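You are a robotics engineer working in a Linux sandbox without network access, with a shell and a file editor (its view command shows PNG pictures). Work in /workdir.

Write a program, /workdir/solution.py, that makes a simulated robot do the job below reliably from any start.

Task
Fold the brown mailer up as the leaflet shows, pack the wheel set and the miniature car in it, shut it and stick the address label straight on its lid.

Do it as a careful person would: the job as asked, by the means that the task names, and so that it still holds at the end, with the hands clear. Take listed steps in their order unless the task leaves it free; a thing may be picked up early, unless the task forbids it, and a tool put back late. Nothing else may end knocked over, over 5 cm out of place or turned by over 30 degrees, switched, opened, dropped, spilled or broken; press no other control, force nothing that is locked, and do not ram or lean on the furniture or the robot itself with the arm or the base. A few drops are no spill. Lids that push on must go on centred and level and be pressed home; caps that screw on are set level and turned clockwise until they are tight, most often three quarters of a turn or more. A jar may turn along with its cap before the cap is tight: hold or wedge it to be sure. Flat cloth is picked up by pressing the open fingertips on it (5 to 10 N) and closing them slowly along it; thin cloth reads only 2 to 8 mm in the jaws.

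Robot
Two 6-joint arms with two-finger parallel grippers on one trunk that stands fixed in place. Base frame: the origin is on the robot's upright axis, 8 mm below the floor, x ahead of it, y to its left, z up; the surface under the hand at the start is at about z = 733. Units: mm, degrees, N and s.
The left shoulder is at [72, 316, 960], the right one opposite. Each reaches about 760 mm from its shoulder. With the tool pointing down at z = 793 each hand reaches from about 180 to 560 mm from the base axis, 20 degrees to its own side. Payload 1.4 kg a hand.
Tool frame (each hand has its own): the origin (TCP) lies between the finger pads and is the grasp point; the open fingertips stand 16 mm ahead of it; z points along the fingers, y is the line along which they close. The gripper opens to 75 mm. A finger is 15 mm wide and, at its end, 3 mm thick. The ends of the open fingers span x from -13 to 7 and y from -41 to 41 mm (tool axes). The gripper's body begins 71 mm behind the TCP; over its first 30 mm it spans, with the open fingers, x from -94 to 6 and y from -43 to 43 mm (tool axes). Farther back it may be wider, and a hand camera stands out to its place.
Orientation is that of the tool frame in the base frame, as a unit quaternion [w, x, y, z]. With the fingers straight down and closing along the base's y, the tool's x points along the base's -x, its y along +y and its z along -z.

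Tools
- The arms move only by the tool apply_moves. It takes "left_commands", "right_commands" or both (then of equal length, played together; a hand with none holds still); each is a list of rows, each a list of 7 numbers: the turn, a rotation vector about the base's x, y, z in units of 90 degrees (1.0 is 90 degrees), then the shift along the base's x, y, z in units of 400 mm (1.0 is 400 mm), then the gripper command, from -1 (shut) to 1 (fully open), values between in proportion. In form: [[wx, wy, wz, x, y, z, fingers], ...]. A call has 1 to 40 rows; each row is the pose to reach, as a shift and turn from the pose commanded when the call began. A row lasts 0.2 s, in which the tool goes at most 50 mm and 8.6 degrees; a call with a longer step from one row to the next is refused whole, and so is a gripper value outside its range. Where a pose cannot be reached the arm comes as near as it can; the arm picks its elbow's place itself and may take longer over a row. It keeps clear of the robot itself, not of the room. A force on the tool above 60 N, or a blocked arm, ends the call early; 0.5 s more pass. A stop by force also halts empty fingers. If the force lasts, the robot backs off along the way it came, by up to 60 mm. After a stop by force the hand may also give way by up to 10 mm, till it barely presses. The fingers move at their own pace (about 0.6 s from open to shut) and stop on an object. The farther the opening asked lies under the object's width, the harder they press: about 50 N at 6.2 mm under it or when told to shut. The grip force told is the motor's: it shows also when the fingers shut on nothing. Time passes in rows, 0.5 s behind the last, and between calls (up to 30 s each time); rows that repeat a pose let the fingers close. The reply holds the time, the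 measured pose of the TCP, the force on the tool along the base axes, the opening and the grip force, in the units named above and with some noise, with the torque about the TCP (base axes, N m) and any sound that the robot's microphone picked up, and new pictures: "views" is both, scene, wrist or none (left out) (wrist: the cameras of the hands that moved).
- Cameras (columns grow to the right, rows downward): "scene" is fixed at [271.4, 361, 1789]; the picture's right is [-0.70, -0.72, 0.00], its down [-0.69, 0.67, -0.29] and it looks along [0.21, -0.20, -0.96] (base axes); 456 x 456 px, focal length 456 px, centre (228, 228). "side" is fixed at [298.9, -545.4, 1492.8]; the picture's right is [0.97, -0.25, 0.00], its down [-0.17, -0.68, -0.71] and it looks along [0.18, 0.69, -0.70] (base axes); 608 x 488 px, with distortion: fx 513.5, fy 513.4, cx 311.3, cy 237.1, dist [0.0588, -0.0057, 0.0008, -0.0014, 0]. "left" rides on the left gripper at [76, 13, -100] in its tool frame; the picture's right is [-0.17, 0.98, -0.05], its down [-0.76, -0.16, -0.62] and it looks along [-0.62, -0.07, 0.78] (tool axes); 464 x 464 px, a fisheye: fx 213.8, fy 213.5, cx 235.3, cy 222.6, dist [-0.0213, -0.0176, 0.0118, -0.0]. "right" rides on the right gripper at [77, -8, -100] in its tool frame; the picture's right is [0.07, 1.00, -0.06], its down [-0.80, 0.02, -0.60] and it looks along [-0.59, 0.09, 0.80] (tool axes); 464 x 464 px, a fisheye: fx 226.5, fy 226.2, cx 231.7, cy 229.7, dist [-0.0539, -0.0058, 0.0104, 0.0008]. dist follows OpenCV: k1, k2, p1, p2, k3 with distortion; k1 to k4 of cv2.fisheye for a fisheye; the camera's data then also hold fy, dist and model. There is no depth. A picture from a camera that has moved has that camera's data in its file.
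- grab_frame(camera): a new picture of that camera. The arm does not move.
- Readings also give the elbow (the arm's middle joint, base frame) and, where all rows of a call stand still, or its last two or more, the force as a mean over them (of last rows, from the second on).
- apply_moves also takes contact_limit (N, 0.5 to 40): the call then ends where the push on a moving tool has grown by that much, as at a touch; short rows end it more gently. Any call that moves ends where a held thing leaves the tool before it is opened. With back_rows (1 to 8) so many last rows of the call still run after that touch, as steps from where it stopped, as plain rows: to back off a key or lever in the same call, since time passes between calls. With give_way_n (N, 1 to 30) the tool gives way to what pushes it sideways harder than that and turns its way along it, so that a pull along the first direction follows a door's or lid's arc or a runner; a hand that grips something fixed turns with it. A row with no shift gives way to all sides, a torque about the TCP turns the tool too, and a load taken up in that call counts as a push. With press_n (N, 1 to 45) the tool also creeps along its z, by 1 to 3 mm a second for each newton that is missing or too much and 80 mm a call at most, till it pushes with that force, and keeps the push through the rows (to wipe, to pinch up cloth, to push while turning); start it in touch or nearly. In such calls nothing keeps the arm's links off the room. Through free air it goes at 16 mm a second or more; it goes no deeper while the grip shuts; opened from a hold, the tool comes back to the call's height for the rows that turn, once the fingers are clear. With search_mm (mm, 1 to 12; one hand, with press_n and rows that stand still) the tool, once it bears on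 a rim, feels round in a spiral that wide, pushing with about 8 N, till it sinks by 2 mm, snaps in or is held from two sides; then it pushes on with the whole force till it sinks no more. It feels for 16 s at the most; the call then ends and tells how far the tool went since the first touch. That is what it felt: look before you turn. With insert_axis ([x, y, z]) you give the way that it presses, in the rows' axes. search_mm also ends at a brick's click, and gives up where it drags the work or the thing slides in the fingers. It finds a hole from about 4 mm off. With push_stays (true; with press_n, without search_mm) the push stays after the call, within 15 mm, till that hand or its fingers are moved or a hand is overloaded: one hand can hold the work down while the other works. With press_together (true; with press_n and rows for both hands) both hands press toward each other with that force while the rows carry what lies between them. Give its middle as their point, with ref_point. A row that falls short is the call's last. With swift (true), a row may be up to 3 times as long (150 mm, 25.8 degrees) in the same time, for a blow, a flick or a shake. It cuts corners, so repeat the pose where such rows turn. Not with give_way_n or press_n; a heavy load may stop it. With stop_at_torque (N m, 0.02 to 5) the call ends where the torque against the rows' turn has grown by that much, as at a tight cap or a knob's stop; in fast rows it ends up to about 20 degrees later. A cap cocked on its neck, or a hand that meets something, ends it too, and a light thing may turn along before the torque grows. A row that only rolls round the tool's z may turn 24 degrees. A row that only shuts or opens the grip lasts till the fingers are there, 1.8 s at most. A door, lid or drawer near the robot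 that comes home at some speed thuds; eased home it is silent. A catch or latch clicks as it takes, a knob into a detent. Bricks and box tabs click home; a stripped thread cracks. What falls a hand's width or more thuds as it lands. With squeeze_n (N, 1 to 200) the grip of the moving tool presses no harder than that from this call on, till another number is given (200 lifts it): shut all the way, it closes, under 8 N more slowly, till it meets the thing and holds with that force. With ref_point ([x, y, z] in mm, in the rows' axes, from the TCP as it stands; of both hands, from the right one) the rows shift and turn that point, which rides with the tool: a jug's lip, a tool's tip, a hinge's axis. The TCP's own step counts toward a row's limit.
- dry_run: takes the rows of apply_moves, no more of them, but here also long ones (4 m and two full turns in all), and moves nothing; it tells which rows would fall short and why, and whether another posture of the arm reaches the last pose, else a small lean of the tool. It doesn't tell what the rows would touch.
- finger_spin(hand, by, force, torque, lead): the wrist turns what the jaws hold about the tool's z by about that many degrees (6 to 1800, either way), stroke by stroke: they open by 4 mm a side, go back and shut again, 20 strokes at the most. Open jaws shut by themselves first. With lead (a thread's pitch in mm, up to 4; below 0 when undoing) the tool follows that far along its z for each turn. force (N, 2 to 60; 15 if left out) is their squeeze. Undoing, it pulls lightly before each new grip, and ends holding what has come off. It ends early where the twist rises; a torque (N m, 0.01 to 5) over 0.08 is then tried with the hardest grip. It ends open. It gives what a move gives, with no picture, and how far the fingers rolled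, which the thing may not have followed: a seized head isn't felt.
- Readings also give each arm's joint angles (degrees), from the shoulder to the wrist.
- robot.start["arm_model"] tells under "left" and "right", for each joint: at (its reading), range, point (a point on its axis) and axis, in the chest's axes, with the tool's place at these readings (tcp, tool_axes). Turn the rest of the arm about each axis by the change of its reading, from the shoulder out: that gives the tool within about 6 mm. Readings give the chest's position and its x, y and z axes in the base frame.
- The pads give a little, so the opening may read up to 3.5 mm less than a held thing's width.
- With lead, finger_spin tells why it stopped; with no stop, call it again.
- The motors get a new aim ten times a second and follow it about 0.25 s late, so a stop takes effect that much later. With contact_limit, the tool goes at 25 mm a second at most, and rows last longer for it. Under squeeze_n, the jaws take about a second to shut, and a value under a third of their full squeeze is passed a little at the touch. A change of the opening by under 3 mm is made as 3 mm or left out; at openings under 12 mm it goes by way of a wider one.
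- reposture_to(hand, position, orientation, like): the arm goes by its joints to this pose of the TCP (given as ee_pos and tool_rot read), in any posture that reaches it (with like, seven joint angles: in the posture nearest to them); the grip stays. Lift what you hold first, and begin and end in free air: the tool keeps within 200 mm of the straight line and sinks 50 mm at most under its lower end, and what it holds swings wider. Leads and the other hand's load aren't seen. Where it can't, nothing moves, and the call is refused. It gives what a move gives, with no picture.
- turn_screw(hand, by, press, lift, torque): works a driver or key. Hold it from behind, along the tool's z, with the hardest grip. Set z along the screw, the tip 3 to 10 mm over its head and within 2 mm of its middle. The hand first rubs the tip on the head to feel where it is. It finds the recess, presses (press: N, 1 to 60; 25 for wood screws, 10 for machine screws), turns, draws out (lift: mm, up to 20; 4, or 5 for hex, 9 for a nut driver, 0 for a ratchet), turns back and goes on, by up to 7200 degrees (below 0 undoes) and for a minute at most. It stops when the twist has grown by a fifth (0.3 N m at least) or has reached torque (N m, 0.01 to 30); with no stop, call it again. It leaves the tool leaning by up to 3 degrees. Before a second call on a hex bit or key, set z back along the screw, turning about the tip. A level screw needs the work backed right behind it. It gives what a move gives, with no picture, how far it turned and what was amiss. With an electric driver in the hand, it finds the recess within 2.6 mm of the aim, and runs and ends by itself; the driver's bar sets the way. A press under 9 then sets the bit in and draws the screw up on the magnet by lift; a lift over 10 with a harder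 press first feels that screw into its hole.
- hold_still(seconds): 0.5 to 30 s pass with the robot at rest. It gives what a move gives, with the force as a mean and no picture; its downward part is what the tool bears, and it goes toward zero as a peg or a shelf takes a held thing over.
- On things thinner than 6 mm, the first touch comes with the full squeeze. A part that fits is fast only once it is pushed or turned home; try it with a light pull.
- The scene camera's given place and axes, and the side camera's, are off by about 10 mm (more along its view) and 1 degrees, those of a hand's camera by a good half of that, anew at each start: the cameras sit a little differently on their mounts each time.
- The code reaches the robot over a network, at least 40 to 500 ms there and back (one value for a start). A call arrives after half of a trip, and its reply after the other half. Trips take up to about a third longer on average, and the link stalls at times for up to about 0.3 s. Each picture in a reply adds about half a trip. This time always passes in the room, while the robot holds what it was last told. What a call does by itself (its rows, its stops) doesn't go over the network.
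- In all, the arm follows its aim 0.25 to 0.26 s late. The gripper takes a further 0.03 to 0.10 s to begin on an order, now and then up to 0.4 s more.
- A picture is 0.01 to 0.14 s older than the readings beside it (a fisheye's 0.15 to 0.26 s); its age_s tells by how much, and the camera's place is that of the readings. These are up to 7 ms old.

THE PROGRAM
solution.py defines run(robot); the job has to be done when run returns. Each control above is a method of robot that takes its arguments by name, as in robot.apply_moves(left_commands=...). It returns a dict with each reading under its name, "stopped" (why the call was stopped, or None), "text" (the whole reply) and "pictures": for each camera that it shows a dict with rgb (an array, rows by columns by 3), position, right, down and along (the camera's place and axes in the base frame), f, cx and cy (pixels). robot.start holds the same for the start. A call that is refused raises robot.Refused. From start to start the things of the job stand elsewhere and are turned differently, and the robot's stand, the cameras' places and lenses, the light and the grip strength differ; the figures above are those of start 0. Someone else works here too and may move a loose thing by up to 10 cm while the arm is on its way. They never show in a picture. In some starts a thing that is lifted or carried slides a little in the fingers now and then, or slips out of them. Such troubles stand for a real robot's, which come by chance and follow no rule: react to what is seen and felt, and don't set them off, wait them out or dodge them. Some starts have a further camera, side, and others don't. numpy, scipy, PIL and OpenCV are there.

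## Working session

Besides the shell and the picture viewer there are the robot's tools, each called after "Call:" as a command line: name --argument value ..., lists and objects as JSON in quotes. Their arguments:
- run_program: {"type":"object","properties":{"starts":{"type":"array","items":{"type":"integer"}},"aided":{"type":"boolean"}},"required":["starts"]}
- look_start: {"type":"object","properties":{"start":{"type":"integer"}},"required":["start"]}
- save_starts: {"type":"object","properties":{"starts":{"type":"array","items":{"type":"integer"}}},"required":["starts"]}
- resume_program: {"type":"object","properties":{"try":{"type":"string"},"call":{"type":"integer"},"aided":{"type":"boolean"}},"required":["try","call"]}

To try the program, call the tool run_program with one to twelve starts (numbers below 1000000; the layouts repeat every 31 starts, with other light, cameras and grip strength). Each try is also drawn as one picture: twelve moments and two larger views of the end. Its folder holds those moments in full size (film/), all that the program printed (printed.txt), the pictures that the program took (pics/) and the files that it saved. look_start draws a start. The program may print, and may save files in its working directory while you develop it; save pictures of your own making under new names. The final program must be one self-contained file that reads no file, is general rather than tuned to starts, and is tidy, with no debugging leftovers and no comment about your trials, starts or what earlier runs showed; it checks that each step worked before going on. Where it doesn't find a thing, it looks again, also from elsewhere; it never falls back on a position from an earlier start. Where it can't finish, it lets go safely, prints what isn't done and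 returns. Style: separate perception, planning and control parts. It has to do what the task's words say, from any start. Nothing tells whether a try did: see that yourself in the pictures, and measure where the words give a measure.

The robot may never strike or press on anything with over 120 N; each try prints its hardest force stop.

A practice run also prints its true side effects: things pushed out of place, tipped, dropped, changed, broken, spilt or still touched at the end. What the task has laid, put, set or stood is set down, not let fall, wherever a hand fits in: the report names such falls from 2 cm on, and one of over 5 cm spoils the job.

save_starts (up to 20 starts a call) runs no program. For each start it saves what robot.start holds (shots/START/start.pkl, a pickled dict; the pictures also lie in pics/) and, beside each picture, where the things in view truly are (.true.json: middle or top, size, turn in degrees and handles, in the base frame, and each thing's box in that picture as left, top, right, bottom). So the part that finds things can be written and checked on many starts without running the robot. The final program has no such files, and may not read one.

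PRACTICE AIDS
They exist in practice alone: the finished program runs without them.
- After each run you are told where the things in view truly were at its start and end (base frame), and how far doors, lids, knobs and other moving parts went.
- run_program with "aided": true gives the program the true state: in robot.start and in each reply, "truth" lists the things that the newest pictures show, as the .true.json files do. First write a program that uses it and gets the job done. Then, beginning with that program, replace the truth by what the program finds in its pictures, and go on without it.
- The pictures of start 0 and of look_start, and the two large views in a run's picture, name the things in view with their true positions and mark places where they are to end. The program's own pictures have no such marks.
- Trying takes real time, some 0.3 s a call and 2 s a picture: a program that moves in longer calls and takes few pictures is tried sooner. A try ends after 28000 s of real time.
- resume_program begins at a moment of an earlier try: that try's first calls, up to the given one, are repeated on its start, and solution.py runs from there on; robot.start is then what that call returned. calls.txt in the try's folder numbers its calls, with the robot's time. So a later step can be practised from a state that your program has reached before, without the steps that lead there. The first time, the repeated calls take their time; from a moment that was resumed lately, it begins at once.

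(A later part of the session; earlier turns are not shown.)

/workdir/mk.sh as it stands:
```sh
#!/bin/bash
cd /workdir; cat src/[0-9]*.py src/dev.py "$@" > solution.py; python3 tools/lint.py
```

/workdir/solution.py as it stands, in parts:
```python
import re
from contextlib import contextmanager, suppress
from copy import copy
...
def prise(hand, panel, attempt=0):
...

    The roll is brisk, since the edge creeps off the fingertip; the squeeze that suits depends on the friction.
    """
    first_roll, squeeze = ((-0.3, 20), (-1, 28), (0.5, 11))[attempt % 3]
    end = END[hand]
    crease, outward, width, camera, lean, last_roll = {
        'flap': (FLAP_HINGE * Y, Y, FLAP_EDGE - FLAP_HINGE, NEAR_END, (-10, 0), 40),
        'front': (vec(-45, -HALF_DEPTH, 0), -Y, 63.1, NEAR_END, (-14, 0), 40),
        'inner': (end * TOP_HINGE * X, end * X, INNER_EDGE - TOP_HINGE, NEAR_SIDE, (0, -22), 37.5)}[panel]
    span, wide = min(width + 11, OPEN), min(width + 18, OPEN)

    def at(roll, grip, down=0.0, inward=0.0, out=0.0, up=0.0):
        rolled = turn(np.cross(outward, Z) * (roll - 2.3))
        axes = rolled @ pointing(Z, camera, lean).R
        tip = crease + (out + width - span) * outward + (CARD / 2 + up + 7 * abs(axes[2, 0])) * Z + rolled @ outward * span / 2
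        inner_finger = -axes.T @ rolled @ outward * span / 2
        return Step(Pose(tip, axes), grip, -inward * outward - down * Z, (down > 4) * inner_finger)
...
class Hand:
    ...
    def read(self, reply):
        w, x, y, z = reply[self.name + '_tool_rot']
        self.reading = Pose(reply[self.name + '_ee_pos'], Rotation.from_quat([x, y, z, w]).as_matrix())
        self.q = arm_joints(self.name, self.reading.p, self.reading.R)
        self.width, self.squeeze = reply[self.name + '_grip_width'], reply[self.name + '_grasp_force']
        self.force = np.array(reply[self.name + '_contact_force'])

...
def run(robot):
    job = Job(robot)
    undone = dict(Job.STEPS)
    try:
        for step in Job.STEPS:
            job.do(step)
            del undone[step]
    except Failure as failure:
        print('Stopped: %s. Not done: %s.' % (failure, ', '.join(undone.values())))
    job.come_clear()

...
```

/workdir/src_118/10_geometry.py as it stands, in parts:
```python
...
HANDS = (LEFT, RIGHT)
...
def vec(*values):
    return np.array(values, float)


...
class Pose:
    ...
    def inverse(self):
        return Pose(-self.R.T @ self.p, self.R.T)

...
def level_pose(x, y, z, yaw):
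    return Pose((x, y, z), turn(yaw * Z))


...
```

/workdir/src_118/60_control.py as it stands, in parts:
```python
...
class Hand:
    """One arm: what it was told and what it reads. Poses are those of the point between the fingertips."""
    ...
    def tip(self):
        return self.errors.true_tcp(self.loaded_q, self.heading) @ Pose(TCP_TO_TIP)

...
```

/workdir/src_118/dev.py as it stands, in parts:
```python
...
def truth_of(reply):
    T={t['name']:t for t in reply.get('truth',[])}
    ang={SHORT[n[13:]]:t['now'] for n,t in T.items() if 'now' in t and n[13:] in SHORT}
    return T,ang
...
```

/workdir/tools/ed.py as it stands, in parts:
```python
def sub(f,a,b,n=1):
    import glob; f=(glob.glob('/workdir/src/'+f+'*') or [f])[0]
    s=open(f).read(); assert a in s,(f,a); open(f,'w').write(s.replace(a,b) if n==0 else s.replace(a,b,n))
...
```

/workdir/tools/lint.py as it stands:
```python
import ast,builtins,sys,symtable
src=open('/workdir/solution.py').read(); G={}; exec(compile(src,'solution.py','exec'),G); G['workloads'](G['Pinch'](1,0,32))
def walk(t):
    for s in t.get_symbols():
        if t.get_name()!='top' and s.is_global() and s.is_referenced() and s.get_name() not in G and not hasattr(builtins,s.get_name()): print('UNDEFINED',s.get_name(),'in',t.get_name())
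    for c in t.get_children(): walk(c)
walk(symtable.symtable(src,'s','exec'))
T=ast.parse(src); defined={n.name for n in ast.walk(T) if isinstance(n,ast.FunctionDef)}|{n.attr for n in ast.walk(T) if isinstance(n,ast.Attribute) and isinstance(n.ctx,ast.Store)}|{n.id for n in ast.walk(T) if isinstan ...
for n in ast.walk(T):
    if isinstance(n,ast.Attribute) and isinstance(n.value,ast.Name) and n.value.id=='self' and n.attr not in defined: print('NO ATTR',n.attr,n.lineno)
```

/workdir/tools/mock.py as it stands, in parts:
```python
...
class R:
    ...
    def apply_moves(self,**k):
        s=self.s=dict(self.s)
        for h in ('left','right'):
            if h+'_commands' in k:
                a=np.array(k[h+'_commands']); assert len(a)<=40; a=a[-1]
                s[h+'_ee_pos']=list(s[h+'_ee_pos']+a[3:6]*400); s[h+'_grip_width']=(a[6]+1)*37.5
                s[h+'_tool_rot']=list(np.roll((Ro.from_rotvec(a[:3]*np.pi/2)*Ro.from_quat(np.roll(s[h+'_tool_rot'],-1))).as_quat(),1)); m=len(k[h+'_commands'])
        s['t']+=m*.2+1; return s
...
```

```bash
cd /workdir && cat src/56_*.py; cat src/dev.py; cat tools/ed.py
```

```text
# =====================================================================================================
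# Planning: where on the table each part of the work is done, and how the flat blank gets there
# =====================================================================================================

FLAT_OUTLINE = np.vstack(Mailer(Pose()).rims())
WALLS_UP = {'front': 90, 'back': 90}
BALANCE_POINT = vec(0, 55, 0)


class Workload:
    """What a series of moves asks of the mailer's place: reach, free room, and table under it."""

    LANES = vec(-100, -20, 60, 140, 220)

    def __init__(self, moves, shapes, x, y, yaw):
        self.usual = level_pose(x, y, USUAL_TABLE_HEIGHT, yaw)
        self.tcps = [{hand: self.poses(hand, moves, level_pose(x, lane, USUAL_TABLE_HEIGHT, yaw)) for hand in HANDS} for lane in self.LANES]
        steps = [step for move in moves for step in move.steps]
        hull = np.vstack([step.pose @ np.vstack([gripper_hull(step.grip or 0), CAMERA_HULL]) for step in steps]
                         + [rim for angles in shapes for rim in Mailer(Pose(), angles).rims()])
        self.hull = 10 * np.unique(np.round(hull / 10), axis=0)
        self.feet = np.array([step.pose @ (0, side * (step.grip or 0) / 2, 0) for step in steps for side in (-1, 1)
                              if step.pose.p[2] < 10 and step.push[2] < -1] + [(u, v, 0) for u in (-70, 70) for v in (-50, 50)])

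    @staticmethod
    def poses(hand, moves, place):
        """Where the TCP will be, and where it has to be sent for the soft arm to give each push."""
        def led(step):
            q = arm_joints(hand, step.pose @ -TCP_TO_TIP, step.pose.R)
            torques = push_torques(hand, q, step.pose @ step.contact, step.push)
            return place.inverse() @ arm_chain(hand, q + torques * (JOINT_GIVE + 1 / JOINT_STIFFNESS))[0]

        steps = [step for move in moves if move.hand == hand and move.options['speed'] < FAST for step in move.steps]
        tcps = [step.pose @ Pose(-TCP_TO_TIP) for step in steps] + [led(step.within(place)) for step in steps if step.push.any()]
        return np.array([tcp.p for tcp in tcps]), np.array([tcp.R for tcp in tcps])

    def cost(self, pose, table):
        tcps = self.tcps[np.argmin(np.abs(self.LANES - pose.p[1]))]
        left = np.vstack([reserves(hand, pose @ p, pose.R @ R) for hand, (p, R) in tcps.items()])
        short = np.maximum(7 - left.min(axis=1), 0)
        distance, angle = self.usual.gap(pose)
        lacks = (21 - table.clearance(pose @ self.hull).min(), 20 - table.margin(pose @ self.feet).min(), 8 - 3 * left[:, -1].min())
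        return 0.3 * short.max() + 3 * short.mean() + toll(lacks) + (distance / 80) ** 2 + (angle / 12) ** 2


def toll(lacks):
    return sum(np.maximum(lack / 5, 0) ** 2 for lack in lacks)


def workloads(pinch):
    rolled = {hand: dict.fromkeys(held_by_tabs(hand), 90) for hand in HANDS}

    def ears(hand):
        return GRIP_FOR_TURNING + HOLD_BY_FLAT_END[OTHER[hand]] + prise(hand, 'inner') + fold_ear(hand, 'back') + fold_ear(hand, 'front')

    def end_wall(hand):
        return roll_end_wall(hand, True) + square_end_wall(hand) + press_end_wall(hand, 44)

    walls = (prise(LEFT, 'flap') + prise(RIGHT, 'front') + HOLD_FOR_LID + take_flap() + swing_lid() + set_back_wall(1)
             + HOLD_FOR_FRONT_WALL + set_front_wall(1) + GRIP_FOR_TURNING)
    packing = [packing_pose(u, Grasp(Block(Pose(), (75, 50, 20)), 0, PACKING_LEAN)) for u in PACKING_PLACES.values()]
    packing = ([Move(LEFT, packing)] + crease_flap(0, 0)
               + [move for hand in HANDS for move in HOLD_BY_FRONT_WALL[hand] + crease_wing(hand)])
    label = [Move(move.hand, [step.within(LABEL_PLACE) for step in move.steps]) for move in pinch.lay() + PIN_LABEL + pinch.leave()[:2]]
    box = {**rolled[LEFT], **rolled[RIGHT]}
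    return {'long walls': Workload(walls, [{}], 400, 0, CROSSWISE),
            'right ears': Workload(ears(RIGHT), [WALLS_UP], 420, 20, FACING),
            LEFT: Workload(ears(LEFT) + draw_walls_in(LEFT) + HOLD_FOR_ROLLING + end_wall(LEFT), [WALLS_UP], 420, 0, FACING),
            RIGHT: Workload(HOLD_BY_LEFT_WALL + end_wall(RIGHT), [rolled[LEFT]], 420, 20, FACING),
            'packing': Workload(packing, [box], 420, 20, FACING),
            'closing': Workload(GRIP_FOR_TURNING + HOLD_BY_RIGHT_RIM + tuck_flap_in(0, 65) + press_lid() + label, [box], 440, 20, FACING)}


def plan_stations(loads, table):
    """A pose of the mailer for each workload; one that follows another keeps its pose unless a shift pays."""
    places = list(product(range(380, 511, 10), range(-120, 221, 20), range(-20, 31, 10)))
    poses = {name: [level_pose(x, y, table.pose.p[2], load.usual.yaw + skew) for x, y, skew in places] for name, load in loads.items()}
    costs = {name: np.array([load.cost(pose, table) for pose in poses[name]]) for name, load in loads.items()}
    first, *later = loads
    groupings = [np.split(np.array(later, object), 1 + np.flatnonzero(shifts)) for shifts in product((0, 1), repeat=len(later) - 1)]
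    best = min(groupings, key=lambda groups: sum(3 + sum(costs[name] for name in group).min() for group in groups))
    return {name: poses[name][np.argmin(sum(costs[member] for member in group))] for group in [[first]] + best for name in group}


class Cage:
    """Two facing nooks of the flat blank; with a fingertip in each, it has to follow the hands."""

    def __init__(self, left, right, risk):
        self.nooks, self.risk = {LEFT: left, RIGHT: right}, risk

    @staticmethod
    def stance(hand, tips):
        """For fingertips at these places: the way to the shoulder, the camera's side, and the lean toward the shoulder.

        The hand leans no more than its reach asks for, since a fingertip that is pushed ahead digs into the table.
        """
        homeward = (arm_foot(hand) - tips) * (1, 1, 0)
        return unit(homeward), SIDE[hand] * np.cross(unit(homeward), Z), np.interp(np.linalg.norm(homeward, axis=-1), [450, 650], [-10, 40])

    def step(self, hand, blank, w, gap=1.0, down=0.0):
        """The fingertip's edge stays level where the hand leans, or it would ride up onto the card."""
        nook = self.nooks[hand]
        homeward, outward, lean = self.stance(hand, blank @ nook)
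        axes = pointing(Z, outward, lean * homeward).R
        tip = nook + np.sign(nook) * (gap + np.abs(blank.R.T @ axes) @ (7, 2.4, 0)) + w * Z
        return Step(Pose(blank @ tip, axes), 0, -down * Z)

    def tolls(self, placed, table):
        """By how much the hands lack reach, room or table under them, for each pose of the blank."""
        lacks, arms = [], []
        for hand, nook in self.nooks.items():
            tips = placed(nook + 12 * np.sign(nook))
            homeward, _, lean = self.stance(hand, tips)
            reach = np.linalg.norm((tips - arm_foot(hand))[..., :2], axis=-1)
            lacks += [(reach - 560) / 20, reach - 640, 240 - reach, 245 - tips[..., 0], 24 - table.margin(tips), 35 - table.clearance(tips)]
            lacks += [15 - table.clearance(tips + (1.2 * lean[..., None] + side) * homeward) for side in (-66, 66)]
            arms.append([tips + share * (arm_foot(hand) - tips) * (1, 1, 0) for share in (0, 0.2, 0.4)])
        lacks.append((235 - np.min([np.linalg.norm(left - right, axis=-1) for left, right in product(*arms)], axis=0)) / 2)
        return self.risk + toll(lacks)


def cages():
    ear_and_wall, ear_and_wing, wing_and_flap = vec(135, HALF_DEPTH, 0), vec(102, 115, 0), vec(WING_HINGE, 210, 0)
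    return [Cage(*(nook * (end, 1, 1), ear_and_wall * (-end, -1, 1))[::order], risk)
            for nook, risk in ((ear_and_wall, 0), (wing_and_flap, 1), (ear_and_wing, 1)) for end in (-1, 1) for order in (1, -1)]


def plan_strokes(start, goal, table):
    """Cages, each with a stretch of poses, that slide the flat blank to its goal past the feeder and without tipping it."""
    new_grip, all_cages = 12.0, cages()
    dx, dy, turned = np.meshgrid(np.arange(-200, 241, 20), np.arange(-320, 341, 20), np.arange(0, 360, 6), indexing='ij')
    x, y, yaw = goal.p[0] + dx, goal.p[1] + dy, goal.yaw + turned

    def placed(point):
        spots = x + 1j * y + np.exp(1j * np.radians(yaw)) * complex(*point[:2])
        return np.stack([spots.real, spots.imag, np.full(x.shape, start.p[2])], axis=-1)

    room = np.min([table.clearance(placed(point)) for point in FLAT_OUTLINE if np.hypot(*point[:2]) > 110], axis=0)
    tolls = 1 + np.hypot(dx, dy) / 300 + toll([20 - room, 60 - table.margin(placed(BALANCE_POINT))])
    tolls = np.array([tolls + cage.tolls(placed, table) for cage in all_cages])
    there = (dx == 0) & (dy == 0) & (turned == 0)
    to_go = np.where(there, tolls, np.inf)
    for _ in range(90):
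        to_go = np.minimum(to_go, tolls + minimum_filter(np.minimum(to_go, to_go.min(axis=0) + tolls + new_grip), (1, 3, 3, 3),
                                                         mode=3 * ['nearest'] + ['wrap']))
    cell = np.unravel_index(np.argmin(np.hypot(x - start.p[0], y - start.p[1]) + np.abs(wrap(yaw - start.yaw))), x.shape)
    strokes, pose = [], start
    while not there[cell]:
        cage, poses = np.argmin([costs[cell] for costs in to_go]), [pose]
        onward = np.minimum(to_go[cage], to_go.min(axis=0) + tolls[cage] + new_grip)
        while onward[cell] == to_go[cage][cell] and not there[cell]:
            near = np.ravel_multi_index(np.add(cell, list(product((0, -1, 1), repeat=3))).T, x.shape, ('clip', 'clip', 'wrap'))
            cell = np.unravel_index(near[np.argmin(onward.flat[near])], x.shape)
            pose = level_pose(x[cell], y[cell], start.p[2], yaw[cell])
            poses.append(pose)
        strokes.append((all_cages[cage], poses))
    return strokes


def plan_turn(mailer, goal, table):
    """Poses that lead the box to a goal, by a detour if that keeps its flaps off the feeder and the leaflet."""
    outline = np.vstack(Mailer(Pose(), mailer.angles).rims())

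    def route(bulge, turned):
        via = Pose(mailer.pose.toward(goal, 0.5).p + bulge, mailer.pose.toward(goal, turned).R)
        return [start.toward(end, share) for start, end in ((mailer.pose, via), (via, goal)) for share in np.arange(1, 9) / 8]

    def cost(bulge, turned):
        lacks = [(30 - table.clearance(pose @ outline).min(), 70 - table.margin(pose.p), 370 - pose.p[0]) for pose in route(bulge, turned)]
        return toll(np.ravel(lacks)) + np.linalg.norm(bulge) / 20 + 4 * abs(turned - 0.5)

    detours = [(vec(x, y, 0), turned) for x in range(-60, 41, 20) for y in range(-90, 151, 30) for turned in (0.25, 0.5, 0.75, 1)]
    return route(*min(detours, key=lambda detour: cost(*detour)))


def behind_the_lid(box):
    """Places that the left arm can't get to past the upright lid."""
    lid = box @ np.linspace((-205, HALF_DEPTH, 0), (125, HALF_DEPTH, 0), 30)
    return np.vstack([lid + share * (lid - arm_foot(LEFT)) * (1, 1, 0) for share in np.linspace(0, 1, 35)])


def plan_parking(arm, good, others, swept, table, grasp=None):
    """The nearest free place where a good can be set down and taken up again, with its length toward the left shoulder."""
    spots = level_grid(level_pose(450, 300, table.pose.p[2], 0), 250, 450, 10).reshape(-1, 3)
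    homeward = (arm_foot(LEFT) - spots) * (1, 1, 0)
    reach, along = np.linalg.norm(homeward, axis=1), unit(homeward)
    outline = spots + [x * along + y * np.cross(Z, along) for x, y in list(product((-1, 0, 1), repeat=2)) * good.size[:2] / 2]
    room = np.min([*swept.query(outline[..., :2])[0] - 20, *table.margin(outline) - 15, table.clearance(spots) - 70, 610 - reach, reach - 290]
                  + [other.distance(spots) - 80 for other in others], axis=0)
    order = np.argsort(0.03 * np.linalg.norm(spots - good.pose.p, axis=1) - np.minimum(room, 15))
    places = (level_pose(*spots[index], bearing(along[index])) for index in order)
    holds = [option.hold for option in (grasp, Grasp(good, 0, PACKING_LEAN)) if option]
    return Block(next(place for place in places if min(arm.reserves(place @ hold).min() for hold in holds) > JOINT_RESERVE + 2), good.size)

# ---- practice harness -------------------------------------------------------------------------------
import pickle, os, sys, time, io, contextlib, traceback
np.set_printoptions(precision=1, suppress=True, linewidth=220)
SHORT={'back wall':'B','front wall':'F','lid':'lid','tuck flap':'flap'}
for _n,_s in (('left','l'),('right','r')):
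    SHORT.update({_n+' back ear':_s+'be',_n+' front ear':_s+'fe',_n+' outer wall':_s+'O',_n+' wall top':_s+'T',_n+' inner wall':_s+'I',_n+' lid wing':_s+'W'})
def truth_of(reply):
    T={t['name']:t for t in reply.get('truth',[])}
    ang={SHORT[n[13:]]:t['now'] for n,t in T.items() if 'now' in t and n[13:] in SHORT}
    return T,ang
def truth_line(reply):
    T,ang=truth_of(reply); m=T.get('brown mailer')
    return ('box %s %.0f t%d '%([int(x) for x in m['centre']],m['yaw'],m.get('tilt',0)) if m else '')+' '.join('%s=%.0f'%(k,ang[k]) for k in SHORT.values() if abs(ang.get(k,0))>=1)
class Tap:
    def __init__(s,robot):
        s._r=robot; s.said=''; s.when=0; s.start=robot.start; s.Refused=robot.Refused; s.n=0; s.last=s.moved=robot.start; s.nmoved=0; s.f=open('calls.pkl','wb'); pickle.dump(('start',{},robot.start),s.f)
    def __getattr__(s,name):
        def call(**kw):
            r=getattr(s._r,name)(**kw); s.n+=1; s.last=r
            if 'left_ee_pos' in r: s.moved=r; s.nmoved=s.n
            pickle.dump((name,kw,r),s.f); s.f.flush()
            extra=[l for l in r['text'].split('\n') if not l.startswith(('t:','left_','right_','chest','left joints allow','right joints allow','taken','stops so far'))]
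            if extra and name!='dry_run' and not (extra[0][:30]==s.said and s.n<s.when+4): print('#%d'%s.n,re.sub(r', approached as far as the arm can: row \d+|the arm would |; the commanded pose.*','','; '.join(extra))[:120])
            if extra: s.said,s.when=extra[0][:30],s.n
            return r
        return call
def harness(body):
    def run(robot):
        with open('out.txt','w',buffering=1) as f, contextlib.redirect_stdout(f):
            try: body(Tap(robot))
            except Exception: print(*[l.strip()[:150] for l in traceback.format_exc(limit=-3,chain=False).split('\n')[1:] if l.strip(' ~^') and not l.startswith('    ')],sep=' | ')
    return run
def offline(arms,run):
    cal=pickle.load(open('/workdir/cal_off.pkl','rb'))
    for h in HANDS:
        x=cal[(run,h)]; arms[h].errors=ArmErrors(h,np.r_[x[:6]+x[18:24]*[0,1,1,0,0,0],x[12:18],-x[24:30],x[30:33],x[42:44],x[6:12]]); arms[h].take_reading_as_aim()
def tool(p,x_dir,lean=(0,0,0)):
    x=unit(x_dir); return Pose(p,turn(lean)@np.array([x,np.cross(-Z,x),-Z]).T)
def true_box(reply):
    T,_=truth_of(reply); m=T['brown mailer']; a=[0];b=[m['centre'][0]+1j*m['centre'][1]]
    for k,v in {'back wall':53.5j,'front wall':-53.5j,'left outer wall':-88.3,'right outer wall':88.3}.items():
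        t=T.get('brown mailer '+k)
        if t: a.append(v); b.append(t['pivot'][0]+1j*t['pivot'][1])
    a=np.array(a);b=np.array(b); yaw=m['yaw']
    if len(a)>2: yaw+=np.clip(wrap(np.degrees(np.angle(((b-b.mean())*np.conj(a-a.mean())).sum()))-yaw),-.5,.5)*.7
    c=(b-a*np.exp(1j*np.radians(yaw))).mean()
    return level_pose(c.real,c.imag,(m['centre'][2]+sum(m['foot_top_z']))/3,yaw)

import glob
def _key(r): return '%.2f_%.1f_%.1f'%(r['t'],r['left_ee_pos'][0],r['right_ee_pos'][1])
class _P(pickle.Pickler):
    def persistent_id(s,o): return 'robot' if isinstance(o,Tap) else ('cls:'+o.__name__ if isinstance(o,type) and globals().get(o.__name__) is o and o.__module__==Pose.__module__ else None)
class _U(pickle.Unpickler):
    def persistent_load(s,i): return s.robot if i=='robot' else globals()[i[4:]]
def checkpoint(robot,name,state):
    with open('ck_%s.pkl'%_key(robot.moved),'wb') as f: _P(f).dump((name,robot.nmoved,state))
    print('== checkpoint',name,'call',robot.nmoved,'t=%.0f'%robot.moved['t'])
def restore(robot):
    if robot.start['t']==0: return None,None
    k=np.array(_key(robot.start).split('_'),float); fs=sorted(glob.glob('/workdir/runs/*/ck_*.pkl'))[::-1]
    d=[np.abs((np.array(os.path.basename(f)[3:-4].split('_'),float)-k)).sum() for f in fs]; f=fs[int(np.argmin(d))]
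    u=_U(open(f,'rb')); u.robot=robot; name,robot.n,state=u.load(); print('resumed',name,f.split('/')[3],'%.2f'%min(d)); robot.nmoved=robot.n
    return name,state
def aimed(p,along,x_dir):
    z=unit(along); x=unit(np.asarray(x_dir,float)-z*(z@np.asarray(x_dir,float))); return Pose(p,np.array([x,np.cross(z,x),z]).T)
class Lab:
    def __init__(s,robot):
        s.robot=robot; s.arms=Arms(robot); s.box=true_box(robot.last); s.z=s.box.p[2]; offline(s.arms,'004_start18' if s.z>725 else '004_start8')
    def see(s):
        if 'brown mailer' not in truth_of(s.robot.moved)[0]: return
        b=true_box(s.robot.moved); s.box=level_pose(b.p[0],b.p[1],s.z,b.yaw); s.ang=truth_of(s.robot.moved)[1]
    def mv(s,h,P,speed=SLOW,tag=None,**k):
        paths=P if h is None else {h:P}; out={}
        for g,P in paths.items():
            P=[p if isinstance(p,Step) else Step(p) for p in P]; out[g]=[Step(s.box@p.pose,p.grip,s.box.R@p.push,p.contact) for p in P]
            lean=max(s.arms[g].errors.within_reach(p.pose).gap(p.pose)[1] for p in out[g])
            if lean>3: print('LEAN',g,tag,'%.0f'%lean)
        r=s.arms.move(out,speed,**k)
        if tag: s.show(tag,*paths)
        return r
    def at(s,h): return s.box.inverse()@s.arms[h].aim
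    def up(s,h,w,grip=None):
        a=s.at(h); s.mv(h,[a,Step(Pose((a.p[0],a.p[1],w),a.R),grip)],BRISK)
    def show(s,tag,*hs):
        b=s.box; print('#%d'%s.robot.n,tag,*['%s %s e%s F%s w%.0f'%(h[0],(b.inverse()@s.arms[h].tip.p).round().astype(int),(b.R.T@(s.arms[h].tip.p-s.arms[h].aim.p)).round().astype(int),(-b.R.T@s.arms[h].force).round().astype(int),s.arms[h].width) for h in hs],truth_line(s.robot.moved))
def stages(*S):
    @harness
    def run(robot):
        name,lab=restore(robot); lab=lab or Lab(robot); names=[f.__name__ for f in S]
        for f in S[names.index(name)+1 if name in names else 0:]:
            lab.see(); f(lab); checkpoint(robot,f.__name__,lab)
    return run

Step.contact=np.zeros(3)
def sub(f,a,b,n=1):
    import glob; f=(glob.glob('/workdir/src/'+f+'*') or [f])[0]
    s=open(f).read(); assert a in s,(f,a); open(f,'w').write(s.replace(a,b) if n==0 else s.replace(a,b,n))
def between(f,a,b,new):
    import glob; f=(glob.glob('/workdir/src/'+f+'*') or [f])[0]
    s=open(f).read(); i=s.index(a); j=s.index(b,i+1) if b else len(s); open(f,'w').write(s[:i]+new+s[j:])
```

```bash
cd /workdir && cp -r src src_120 && python3 - <<'E'
exec(open('tools/ed.py').read())
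sub('52_',"(0, -22), 37.5)}","(0, -22), 39)}")
sub('10_',"import re\n",'''"""Folds the brown mailer, packs the wheel set and the miniature car, shuts the lid and sticks the label on it.

The parts are geometry, models, perception, planning and control; the job, at the end, ties them together.
Units are mm, degrees and N.
"""
import re
''')
sub('70_',"""    except Failure as failure:
        print('Stopped: %s. Not done: %s.' % (failure, ', '.join(undone.values())))""","""    except Exception as error:
        print('Stopped: %s. Not done: %s.' % (error, ', '.join(undone.values())))""")
E
cat > final.sh <<'E'
#!/bin/bash
cd /workdir; cat src/[0-9]*.py > solution.py; python3 tools/lint.py; wc -l solution.py; md5sum solution.py
E
chmod +x final.sh; ./final.sh; grep -n "print(\|open(\|truth\|pickle" solution.py; python3 -m pyflakes solution.py 2>&1 | head; awk 'length>150' solution.py | wc -l
python3 - <<'E'
import ast,re
s=open('/workdir/solution.py').read(); T=ast.parse(s)
names=[n.name for n in ast.walk(T) if isinstance(n,(ast.FunctionDef,ast.ClassDef))]+[n.id for n in ast.walk(T) if isinstance(n,ast.Name) and isinstance(n.ctx,ast.Store) and n.id.isupper()]
print([n for n in set(names) if len(re.findall(r'\b'+n+r'\b',s))<2])
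E
```

```text
2499 solution.py
77f74dae7e774adb63efffbca8f90113  solution.py
408:    def footprint(self):
1372:    behind = np.max((good.pose.p - good.footprint()) @ way)
1928:            print('Backing off:', mishap)
2170:            return swept.query(good.footprint()[:, :2])[0].min()
2498:        print('Stopped: %s. Not done: %s.' % (error, ', '.join(undone.values())))
python3.13: No module named pyflakes
1
['__matmul__', '__getitem__']
```

Call:
run_program --starts '[200,201,202,203,204,205,206,207,208,209]'

```text
start 200: the simulator could not run this start; take another

start 201: the simulator could not run this start; take another

start 202: the simulator could not run this start; take another

start 203: the simulator could not run this start; take another

start 204: the simulator could not run this start; take another

start 205: the simulator could not run this start; take another

start 206: the simulator could not run this start; take another

start 207: the simulator could not run this start; take another

start 208: the simulator could not run this start; take another

start 209: the simulator could not run this start; take another
```

```bash
cd /workdir; ls -d runs/* | tail -14; df -h /workdir /tmp | cat; du -sh runs; free -g; nproc; uptime
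```

```text
runs/118_start137
runs/118_start139
runs/118_start142
runs/118_start146
runs/118_start150
runs/119_start139
runs/120_start155
runs/120_start156
runs/120_start157
runs/120_start159
runs/120_start160
runs/120_start161
runs/120_start168
runs/120_start181
Filesystem      Size  Used Avail Use% Mounted on
/dev/vda        252G   22G   60G  27% /
/dev/vda        252G   22G   60G  27% /
20G	runs
               total        used        free      shared  buff/cache   available
Mem:               3           0           3           0           0           3
Swap:              0           0           0
2
 17:35:50 up 1 day,  6:49,  0 users,  load average: 0.05, 0.16, 0.21
```

Call:
run_program --starts '[210]'

```text
start 210: the program ran to its end; ended at 1231 s after 522 calls; force stops 0; side effects: swap label is still touched; picture: runs/122_start210/film.png
truly, at the start (base frame, mm): brown mailer middle [381.0, 20.0, 735.0], turned 162.0 degrees; wheel set middle [525.0, 185.0, 743.0], turned 81.0 degrees; brown mailer inside top [380.0, 17.0, 737.0], turned 162.0 degrees; miniature car middle [409.0, 296.0, 743.0], turned 40.0 degrees; address label middle [385.0, -402.0, 809.0], turned -96.0 degrees; brown mailer lid middle [328.0, -140.0, 735.0], turned to -0.0 degrees (shut 90.0, open 0.0); brown mailer back wall middle [354.0, -61.0, 735.0], turned to -0.0 degrees (shut 90.0, open 0.0); brown mailer right lid wing middle [233.0, -108.0, 735.0], turned to 0.0 degrees (shut 90.0, open 0.0); brown mailer right back ear middle [252.0, -25.0, 735.0], turned to 0.0 degrees (shut 90.0, open 0.0); brown mailer tuck flap middle [303.0, -215.0, 735.0], turned to -0.0 degrees (shut 90.0, open 0.0); brown mailer left lid wing middle [423.0,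 -171.0, 735.0], turned to 0.0 degrees (shut 90.0, open 0.0); brown mailer left back ear middle [458.0, -93.0, 735.0], turned to 0.0 degrees (shut 90.0, open 0.0); brown mailer right outer wall middle [267.0, 58.0, 735.0], turned to -0.0 degrees (shut 90.0, open 0.0); brown mailer right wall top middle [234.0, 69.0, 735.0], turned to -0.0 degrees (shut 90.0, open 0.0); brown mailer left outer wall middle [495.0, -17.0, 735.0], turned to -0.0 degrees (shut 90.0, open 0.0); brown mailer right inner wall middle [202.0, 80.0, 735.0], turned to -0.0 degrees (shut 90.0, open 0.0)
truly, at the end (base frame, mm): brown mailer middle [445.0, 145.0, 735.0], turned -81.0 degrees; wheel set middle [443.0, 123.0, 746.0], turned -170.0 degrees; address label middle [241.0, -500.0, 965.0], turned 154.0 degrees; lemon jelly jar middle [209.0, -701.0, 766.0], turned -67.0 degrees; label feeder middle [427.0, -407.0, 771.0], turned -96.0 degrees; grape jelly jar middle [298.0, -713.0, 766.0], turned -118.0 degrees; peach jelly jar middle [345.0, -701.0, 766.0], turned -44.0 degrees; cherry jelly jar middle [197.0, -785.0, 766.0], turned -101.0 degrees; mint jelly jar middle [286.0, -797.0, 766.0], turned -50.0 degrees; jelly jar lid middle [384.0, -745.0, 740.0], turned -98.0 degrees; brown mailer left wall top middle [431.0, 229.0, 798.0], turned to 92.2 degrees (shut 90.0, open 0.0); brown mailer left front ear middle [401.0, 224.0, 766.0], turned to 89.5 degrees (shut 90.0, open 0.0); brown mailer left outer wall middle [431.0, 232.0, 767.0], turned to 89.6 degrees (shut 90.0, open 0.0); crate cover middle [122.0, 855.0, 813.0], its own corners [[-172.0, 588.0, 814.0], [324.0, 527.0, 813.0], [416.0, 1120.0, 813.0], [-80.0, 1181.0, 813.0]], 100% lying open; brown mailer left inner wall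 middle [432.0, 225.0, 767.0], turned to 87.1 degrees (shut 90.0, open 0.0); brown mailer left lid wing middle [434.0, 219.0, 773.0], turned to 94.3 degrees (shut 90.0, open 0.0)
truly, parts that move: brown mailer lid turns from 90 (shut) to 0 (open) degrees: -0 at the start, -25.2 to 91.5 on the way, 91.4 at the end; brown mailer back wall turns from 90 (shut) to 0 (open) degrees: -0 at the start, -0.1 to 153.7 on the way, 91.2 at the end; brown mailer right lid wing turns from 90 (shut) to 0 (open) degrees: 0 at the start, 0 to 160.5 on the way, 93.2 at the end; brown mailer right back ear turns from 90 (shut) to 0 (open) degrees: 0 at the start, -54.2 to 169.1 on the way, 89.9 at the end; brown mailer tuck flap turns from 90 (shut) to 0 (open) degrees: -0 at the start, -56 to 121.7 on the way, 88.2 at the end; brown mailer left lid wing turns from 90 (shut) to 0 (open) degrees: 0 at the start, -7.3 to 162.4 on the way, 94.3 at the end; brown mailer left back ear turns from 90 (shut) to 0 (open) degrees: 0 at the start, -54.2 to 168.8 on the way, 89.5 at the end; brown mailer right outer wall turns from 90 (shut) to 0 (open) degrees: -0 at the start, -0.1 to 90.6 on the way, 89.6 at the end
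Stopped: the label does not lie straight on the lid. Not done: smoothing the label down straight.
```

View /workdir/runs/122_start210/film.png

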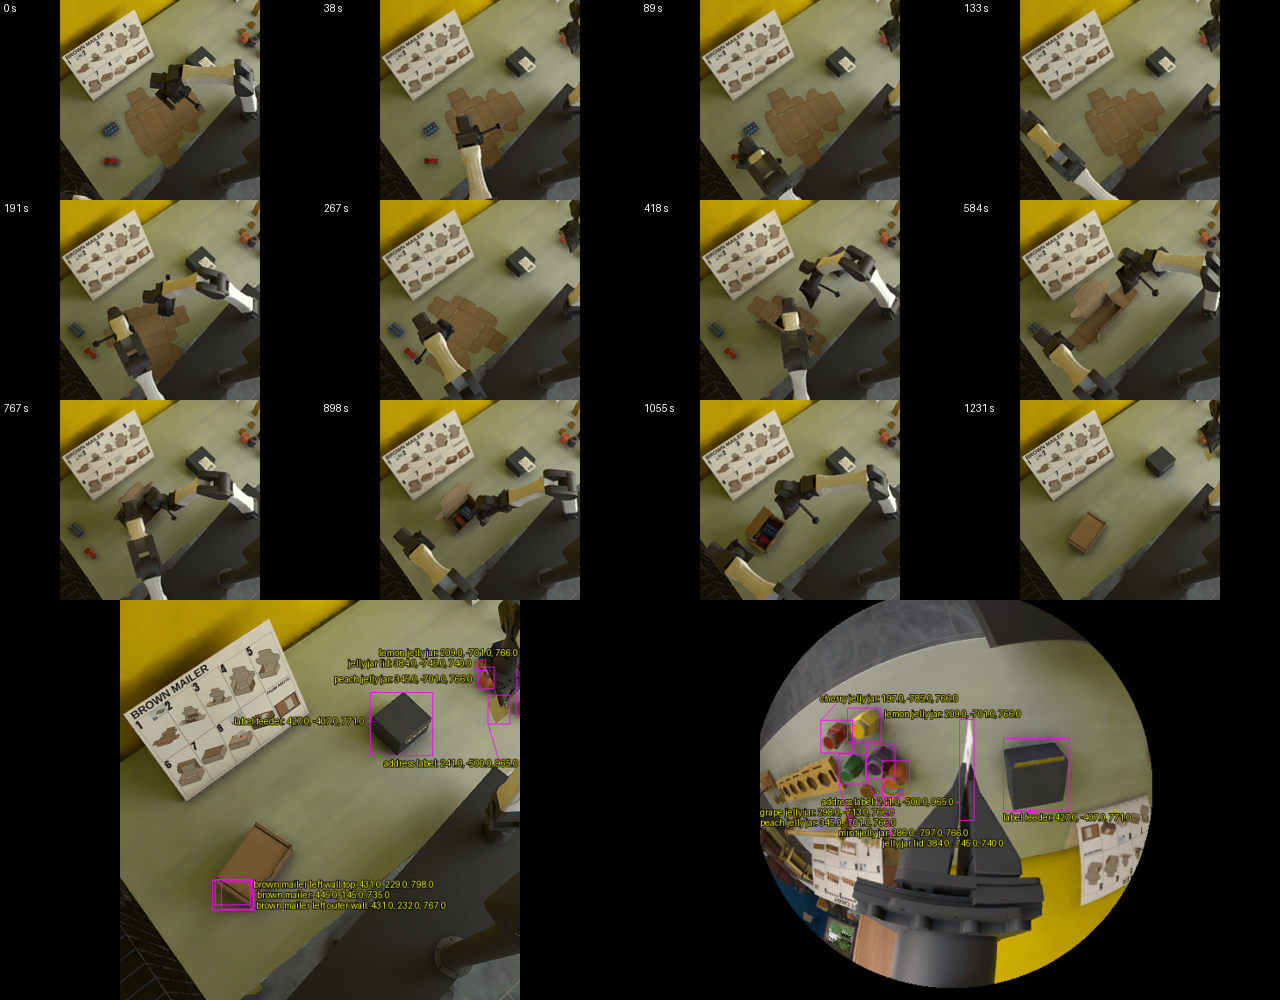

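```bash
cd /workdir/runs/122_start210 && ls; ls pics | grep png | tail -20; tail -62 calls.txt | cut -c1-200; cat printed.txt
```

```text
calls.txt
film
film.png
pics
printed.txt
solution.py
448_right.png
464_left.png
464_right.png
465_left.png
465_right.png
475_left.png
475_right.png
501_left.png
501_right.png
502_left.png
502_right.png
504_right.png
506_right.png
508_right.png
514_left.png
518_left.png
521_left.png
569_left.png
571_left.png
573_left.png
461 1143.2 s dry_run
462 1145.5 s apply_moves
463 1147.2 s apply_moves
464 1147.3 s dry_run
465 1148.8 s apply_moves
466 1151.5 s apply_moves
467 1153.5 s apply_moves
468 1155.3 s apply_moves
469 1156.6 s apply_moves
470 1158.4 s apply_moves
471 1160.4 s apply_moves
472 1161.5 s apply_moves
473 1162.5 s apply_moves
474 1167.1 s apply_moves
475 1168.0 s apply_moves
476 1169.8 s apply_moves
477 1171.0 s apply_moves
478 1171.7 s apply_moves
479 1173.5 s apply_moves
480 1174.7 s apply_moves
481 1175.4 s apply_moves
482 1177.2 s apply_moves
483 1178.4 s apply_moves
484 1179.1 s apply_moves
485 1180.9 s apply_moves
486 1182.0 s apply_moves
487 1182.8 s apply_moves
488 1184.7 s apply_moves
489 1185.9 s apply_moves
490 1186.7 s apply_moves
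491 1188.4 s apply_moves
492 1189.6 s apply_moves
493 1190.4 s apply_moves
494 1192.1 s apply_moves
495 1193.3 s apply_moves
496 1194.3 s apply_moves
497 1196.0 s apply_moves
498 1197.2 s apply_moves
499 1198.2 s apply_moves
500 1199.9 s apply_moves
501 1201.1 s apply_moves
502 1202.0 s apply_moves
503 1203.8 s apply_moves
504 1205.0 s apply_moves
505 1205.9 s apply_moves
506 1207.7 s apply_moves
507 1208.9 s apply_moves
508 1209.8 s apply_moves
509 1211.6 s apply_moves
510 1212.7 s apply_moves
511 1212.8 s dry_run
512 1215.6 s apply_moves
513 1215.8 s dry_run
514 1218.4 s apply_moves
515 1218.6 s dry_run
516 1222.2 s apply_moves
517 1223.1 s apply_moves
518 1224.7 s apply_moves
519 1226.2 s apply_moves
520 1228.8 s apply_moves
521 1230.4 s apply_moves
522 1231.2 s apply_moves
Stopped: the label does not lie straight on the lid. Not done: smoothing the label down straight.
```

```bash
cd /workdir/runs/122_start210 && ls film; python3 - <<'E'
import cv2,numpy as np
n='506_right 508_right 514_left 518_left 521_left 569_left'.split()
I=[cv2.imread('pics/%s.png'%k) for k in n]
cv2.imwrite('/workdir/v/l210.png',np.vstack([np.hstack(I[:3]),np.hstack(I[3:])]))
E
sed -n 440,475p calls.txt | tr '\n' ';'
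```

```text
00_0s.png
01_38s.png
02_89s.png
03_133s.png
04_191s.png
05_267s.png
06_418s.png
07_584s.png
08_767s.png
09_898s.png
10_1055s.png
11_1231s.png
```

View /workdir/v/l210.png

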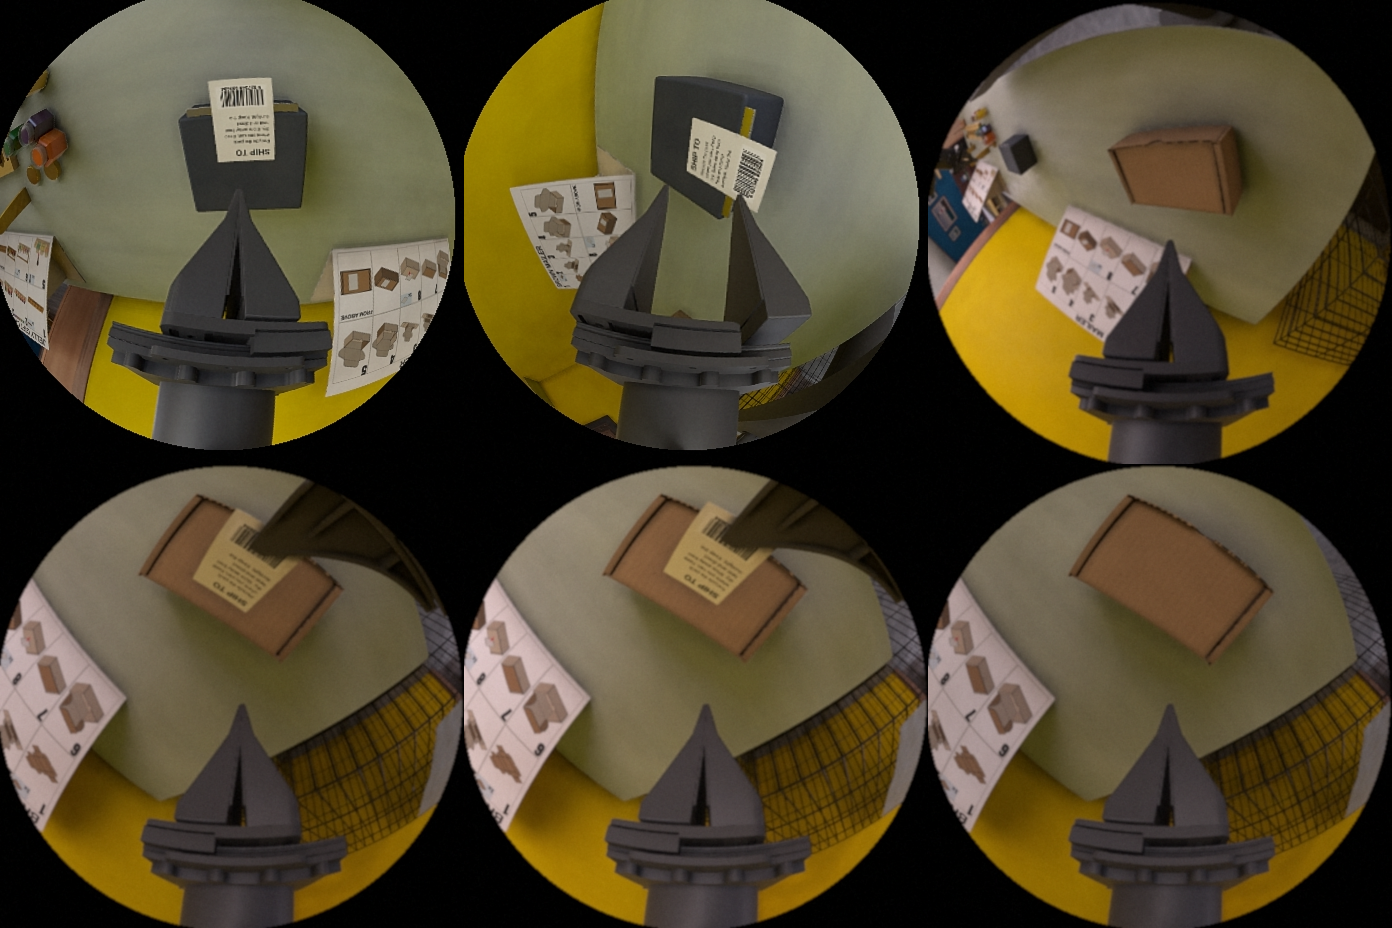

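```bash
cd /workdir && cat > exp/l1.py <<'E'

@harness
def run(robot):
    r=robot.start; T,_=truth_of(r); print(T.keys())
    box=level_pose(445,145,733.5,-81)
    def show(tag,r):
        T,_=truth_of(r); t=T.get('address label')
        print(tag,{k:v for k,v in t.items() if k not in('box','name')} if t else None)
        if t: print('   label in box',box.inverse()@t['centre'])
        for h in HANDS:
            H=Hand(h,r); print('  ',h,box.inverse()@H.tip.p,'F',box.R.T@H.force,'w',H.width)
    r=robot.apply_moves(right_commands=[[0,0,0,0,0,0,16/75-1]],views='both'); show('open',r); robot.grab_frame(camera='left')
    for k in range(4):
        d=box.R@vec(0,-6,0)/400
        r=robot.apply_moves(right_commands=[[0,0,0,*(d*s),16/75-1] for s in (.5,1)],views='wrist'); show('back%d'%k,r); robot.grab_frame(camera='left')
    for k in range(3):
        d=box.R@vec(130,10,50)/400/8
        r=robot.apply_moves(right_commands=[[0,0,0,*d,16/75-1]],views='wrist'); show('away%d'%k,r); robot.grab_frame(camera='left')
E
./mk.sh exp/l1.py
```

```text
(no output)
```

Call:
resume_program --try "122_start210" --call 469 --aided true

```text
start 210: the program ran to its end; ended at 1164 s after 16 calls; force stops 0; side effects: swap label is still touched; swap box lid is still touched; picture: runs/123_start210/film.png
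truly, at the start (base frame, mm): brown mailer middle [381.0, 20.0, 735.0], turned 162.0 degrees; wheel set middle [525.0, 185.0, 743.0], turned 81.0 degrees; brown mailer inside top [380.0, 17.0, 737.0], turned 162.0 degrees; miniature car middle [409.0, 296.0, 743.0], turned 40.0 degrees; address label middle [385.0, -402.0, 809.0], turned -96.0 degrees; brown mailer lid middle [328.0, -140.0, 735.0], turned to -0.0 degrees (shut 90.0, open 0.0); brown mailer back wall middle [354.0, -61.0, 735.0], turned to -0.0 degrees (shut 90.0, open 0.0); brown mailer right lid wing middle [233.0, -108.0, 735.0], turned to 0.0 degrees (shut 90.0, open 0.0); brown mailer right back ear middle [252.0, -25.0, 735.0], turned to 0.0 degrees (shut 90.0, open 0.0); brown mailer tuck flap middle [303.0, -215.0, 735.0], turned to -0.0 degrees (shut 90.0, open 0.0); brown mailer left lid wing middle [423.0, -171.0, 735.0], turned to 0.0 degrees (shut 90.0, open 0.0); brown mailer left back ear middle [458.0, -93.0, 735.0], turned to 0.0 degrees (shut 90.0, open 0.0); brown mailer right outer wall middle [267.0, 58.0, 735.0], turned to -0.0 degrees (shut 90.0, open 0.0); brown mailer right wall top middle [234.0, 69.0, 735.0], turned to -0.0 degrees (shut 90.0, open 0.0); brown mailer left outer wall middle [495.0, -17.0, 735.0], turned to -0.0 degrees (shut 90.0, open 0.0); brown mailer right inner wall middle [202.0, 80.0, 735.0], turned to -0.0 degrees (shut 90.0, open 0.0)
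truly, at the end (base frame, mm): brown mailer middle [445.0, 145.0, 735.0], turned -81.0 degrees; wheel set middle [443.0, 123.0, 746.0], turned -170.0 degrees; address label middle [403.0, 89.0, 822.0], turned -80.0 degrees; brown mailer lid middle [446.0, 145.0, 796.0], turned to 91.5 degrees (shut 90.0, open 0.0); brown mailer back wall middle [497.0, 153.0, 767.0], turned to 91.1 degrees (shut 90.0, open 0.0); brown mailer left lid wing middle [434.0, 219.0, 773.0], turned to 94.3 degrees (shut 90.0, open 0.0); brown mailer left wall top middle [431.0, 229.0, 798.0], turned to 92.2 degrees (shut 90.0, open 0.0); brown mailer tuck flap middle [395.0, 136.0, 766.0], turned to 88.1 degrees (shut 90.0, open 0.0); brown mailer left inner wall middle [432.0, 225.0, 767.0], turned to 87.1 degrees (shut 90.0, open 0.0); brown mailer left back ear middle [460.0, 233.0, 765.0], turned to 89.5 degrees (shut 90.0, open 0.0); brown mailer front wall middle [392.0, 136.0, 767.0], turned to 89.3 degrees (shut 90.0, open 0.0); brown mailer right lid wing middle [459.0, 70.0, 773.0], turned to 93.2 degrees (shut 90.0, open 0.0); brown mailer right wall top middle [459.0, 61.0, 798.0], turned to 93.1 degrees (shut 90.0, open 0.0); brown mailer left outer wall middle [431.0, 232.0, 767.0], turned to 89.6 degrees (shut 90.0, open 0.0); brown mailer right front ear middle [429.0, 56.0, 766.0], turned to 89.9 degrees (shut 90.0, open 0.0); brown mailer right inner wall middle [458.0, 64.0, 767.0], turned to 86.3 degrees (shut 90.0, open 0.0)
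truly, parts that move: brown mailer lid turns from 90 (shut) to 0 (open) degrees: -0 at the start, -25.2 to 91.5 on the way, 91.5 at the end; brown mailer back wall turns from 90 (shut) to 0 (open) degrees: -0 at the start, -0.1 to 153.7 on the way, 91.1 at the end; brown mailer right lid wing turns from 90 (shut) to 0 (open) degrees: 0 at the start, 0 to 160.5 on the way, 93.2 at the end; brown mailer right back ear turns from 90 (shut) to 0 (open) degrees: 0 at the start, -54.2 to 169.1 on the way, 89.9 at the end; brown mailer tuck flap turns from 90 (shut) to 0 (open) degrees: -0 at the start, -56 to 121.7 on the way, 88.1 at the end; brown mailer left lid wing turns from 90 (shut) to 0 (open) degrees: 0 at the start, -7.3 to 162.4 on the way, 94.3 at the end; brown mailer left back ear turns from 90 (shut) to 0 (open) degrees: 0 at the start, -54.2 to 168.8 on the way, 89.5 at the end; brown mailer right outer wall turns from 90 (shut) to 0 (open) degrees: -0 at the start, -0.1 to 90.6 on the way, 89.6 at the end
```

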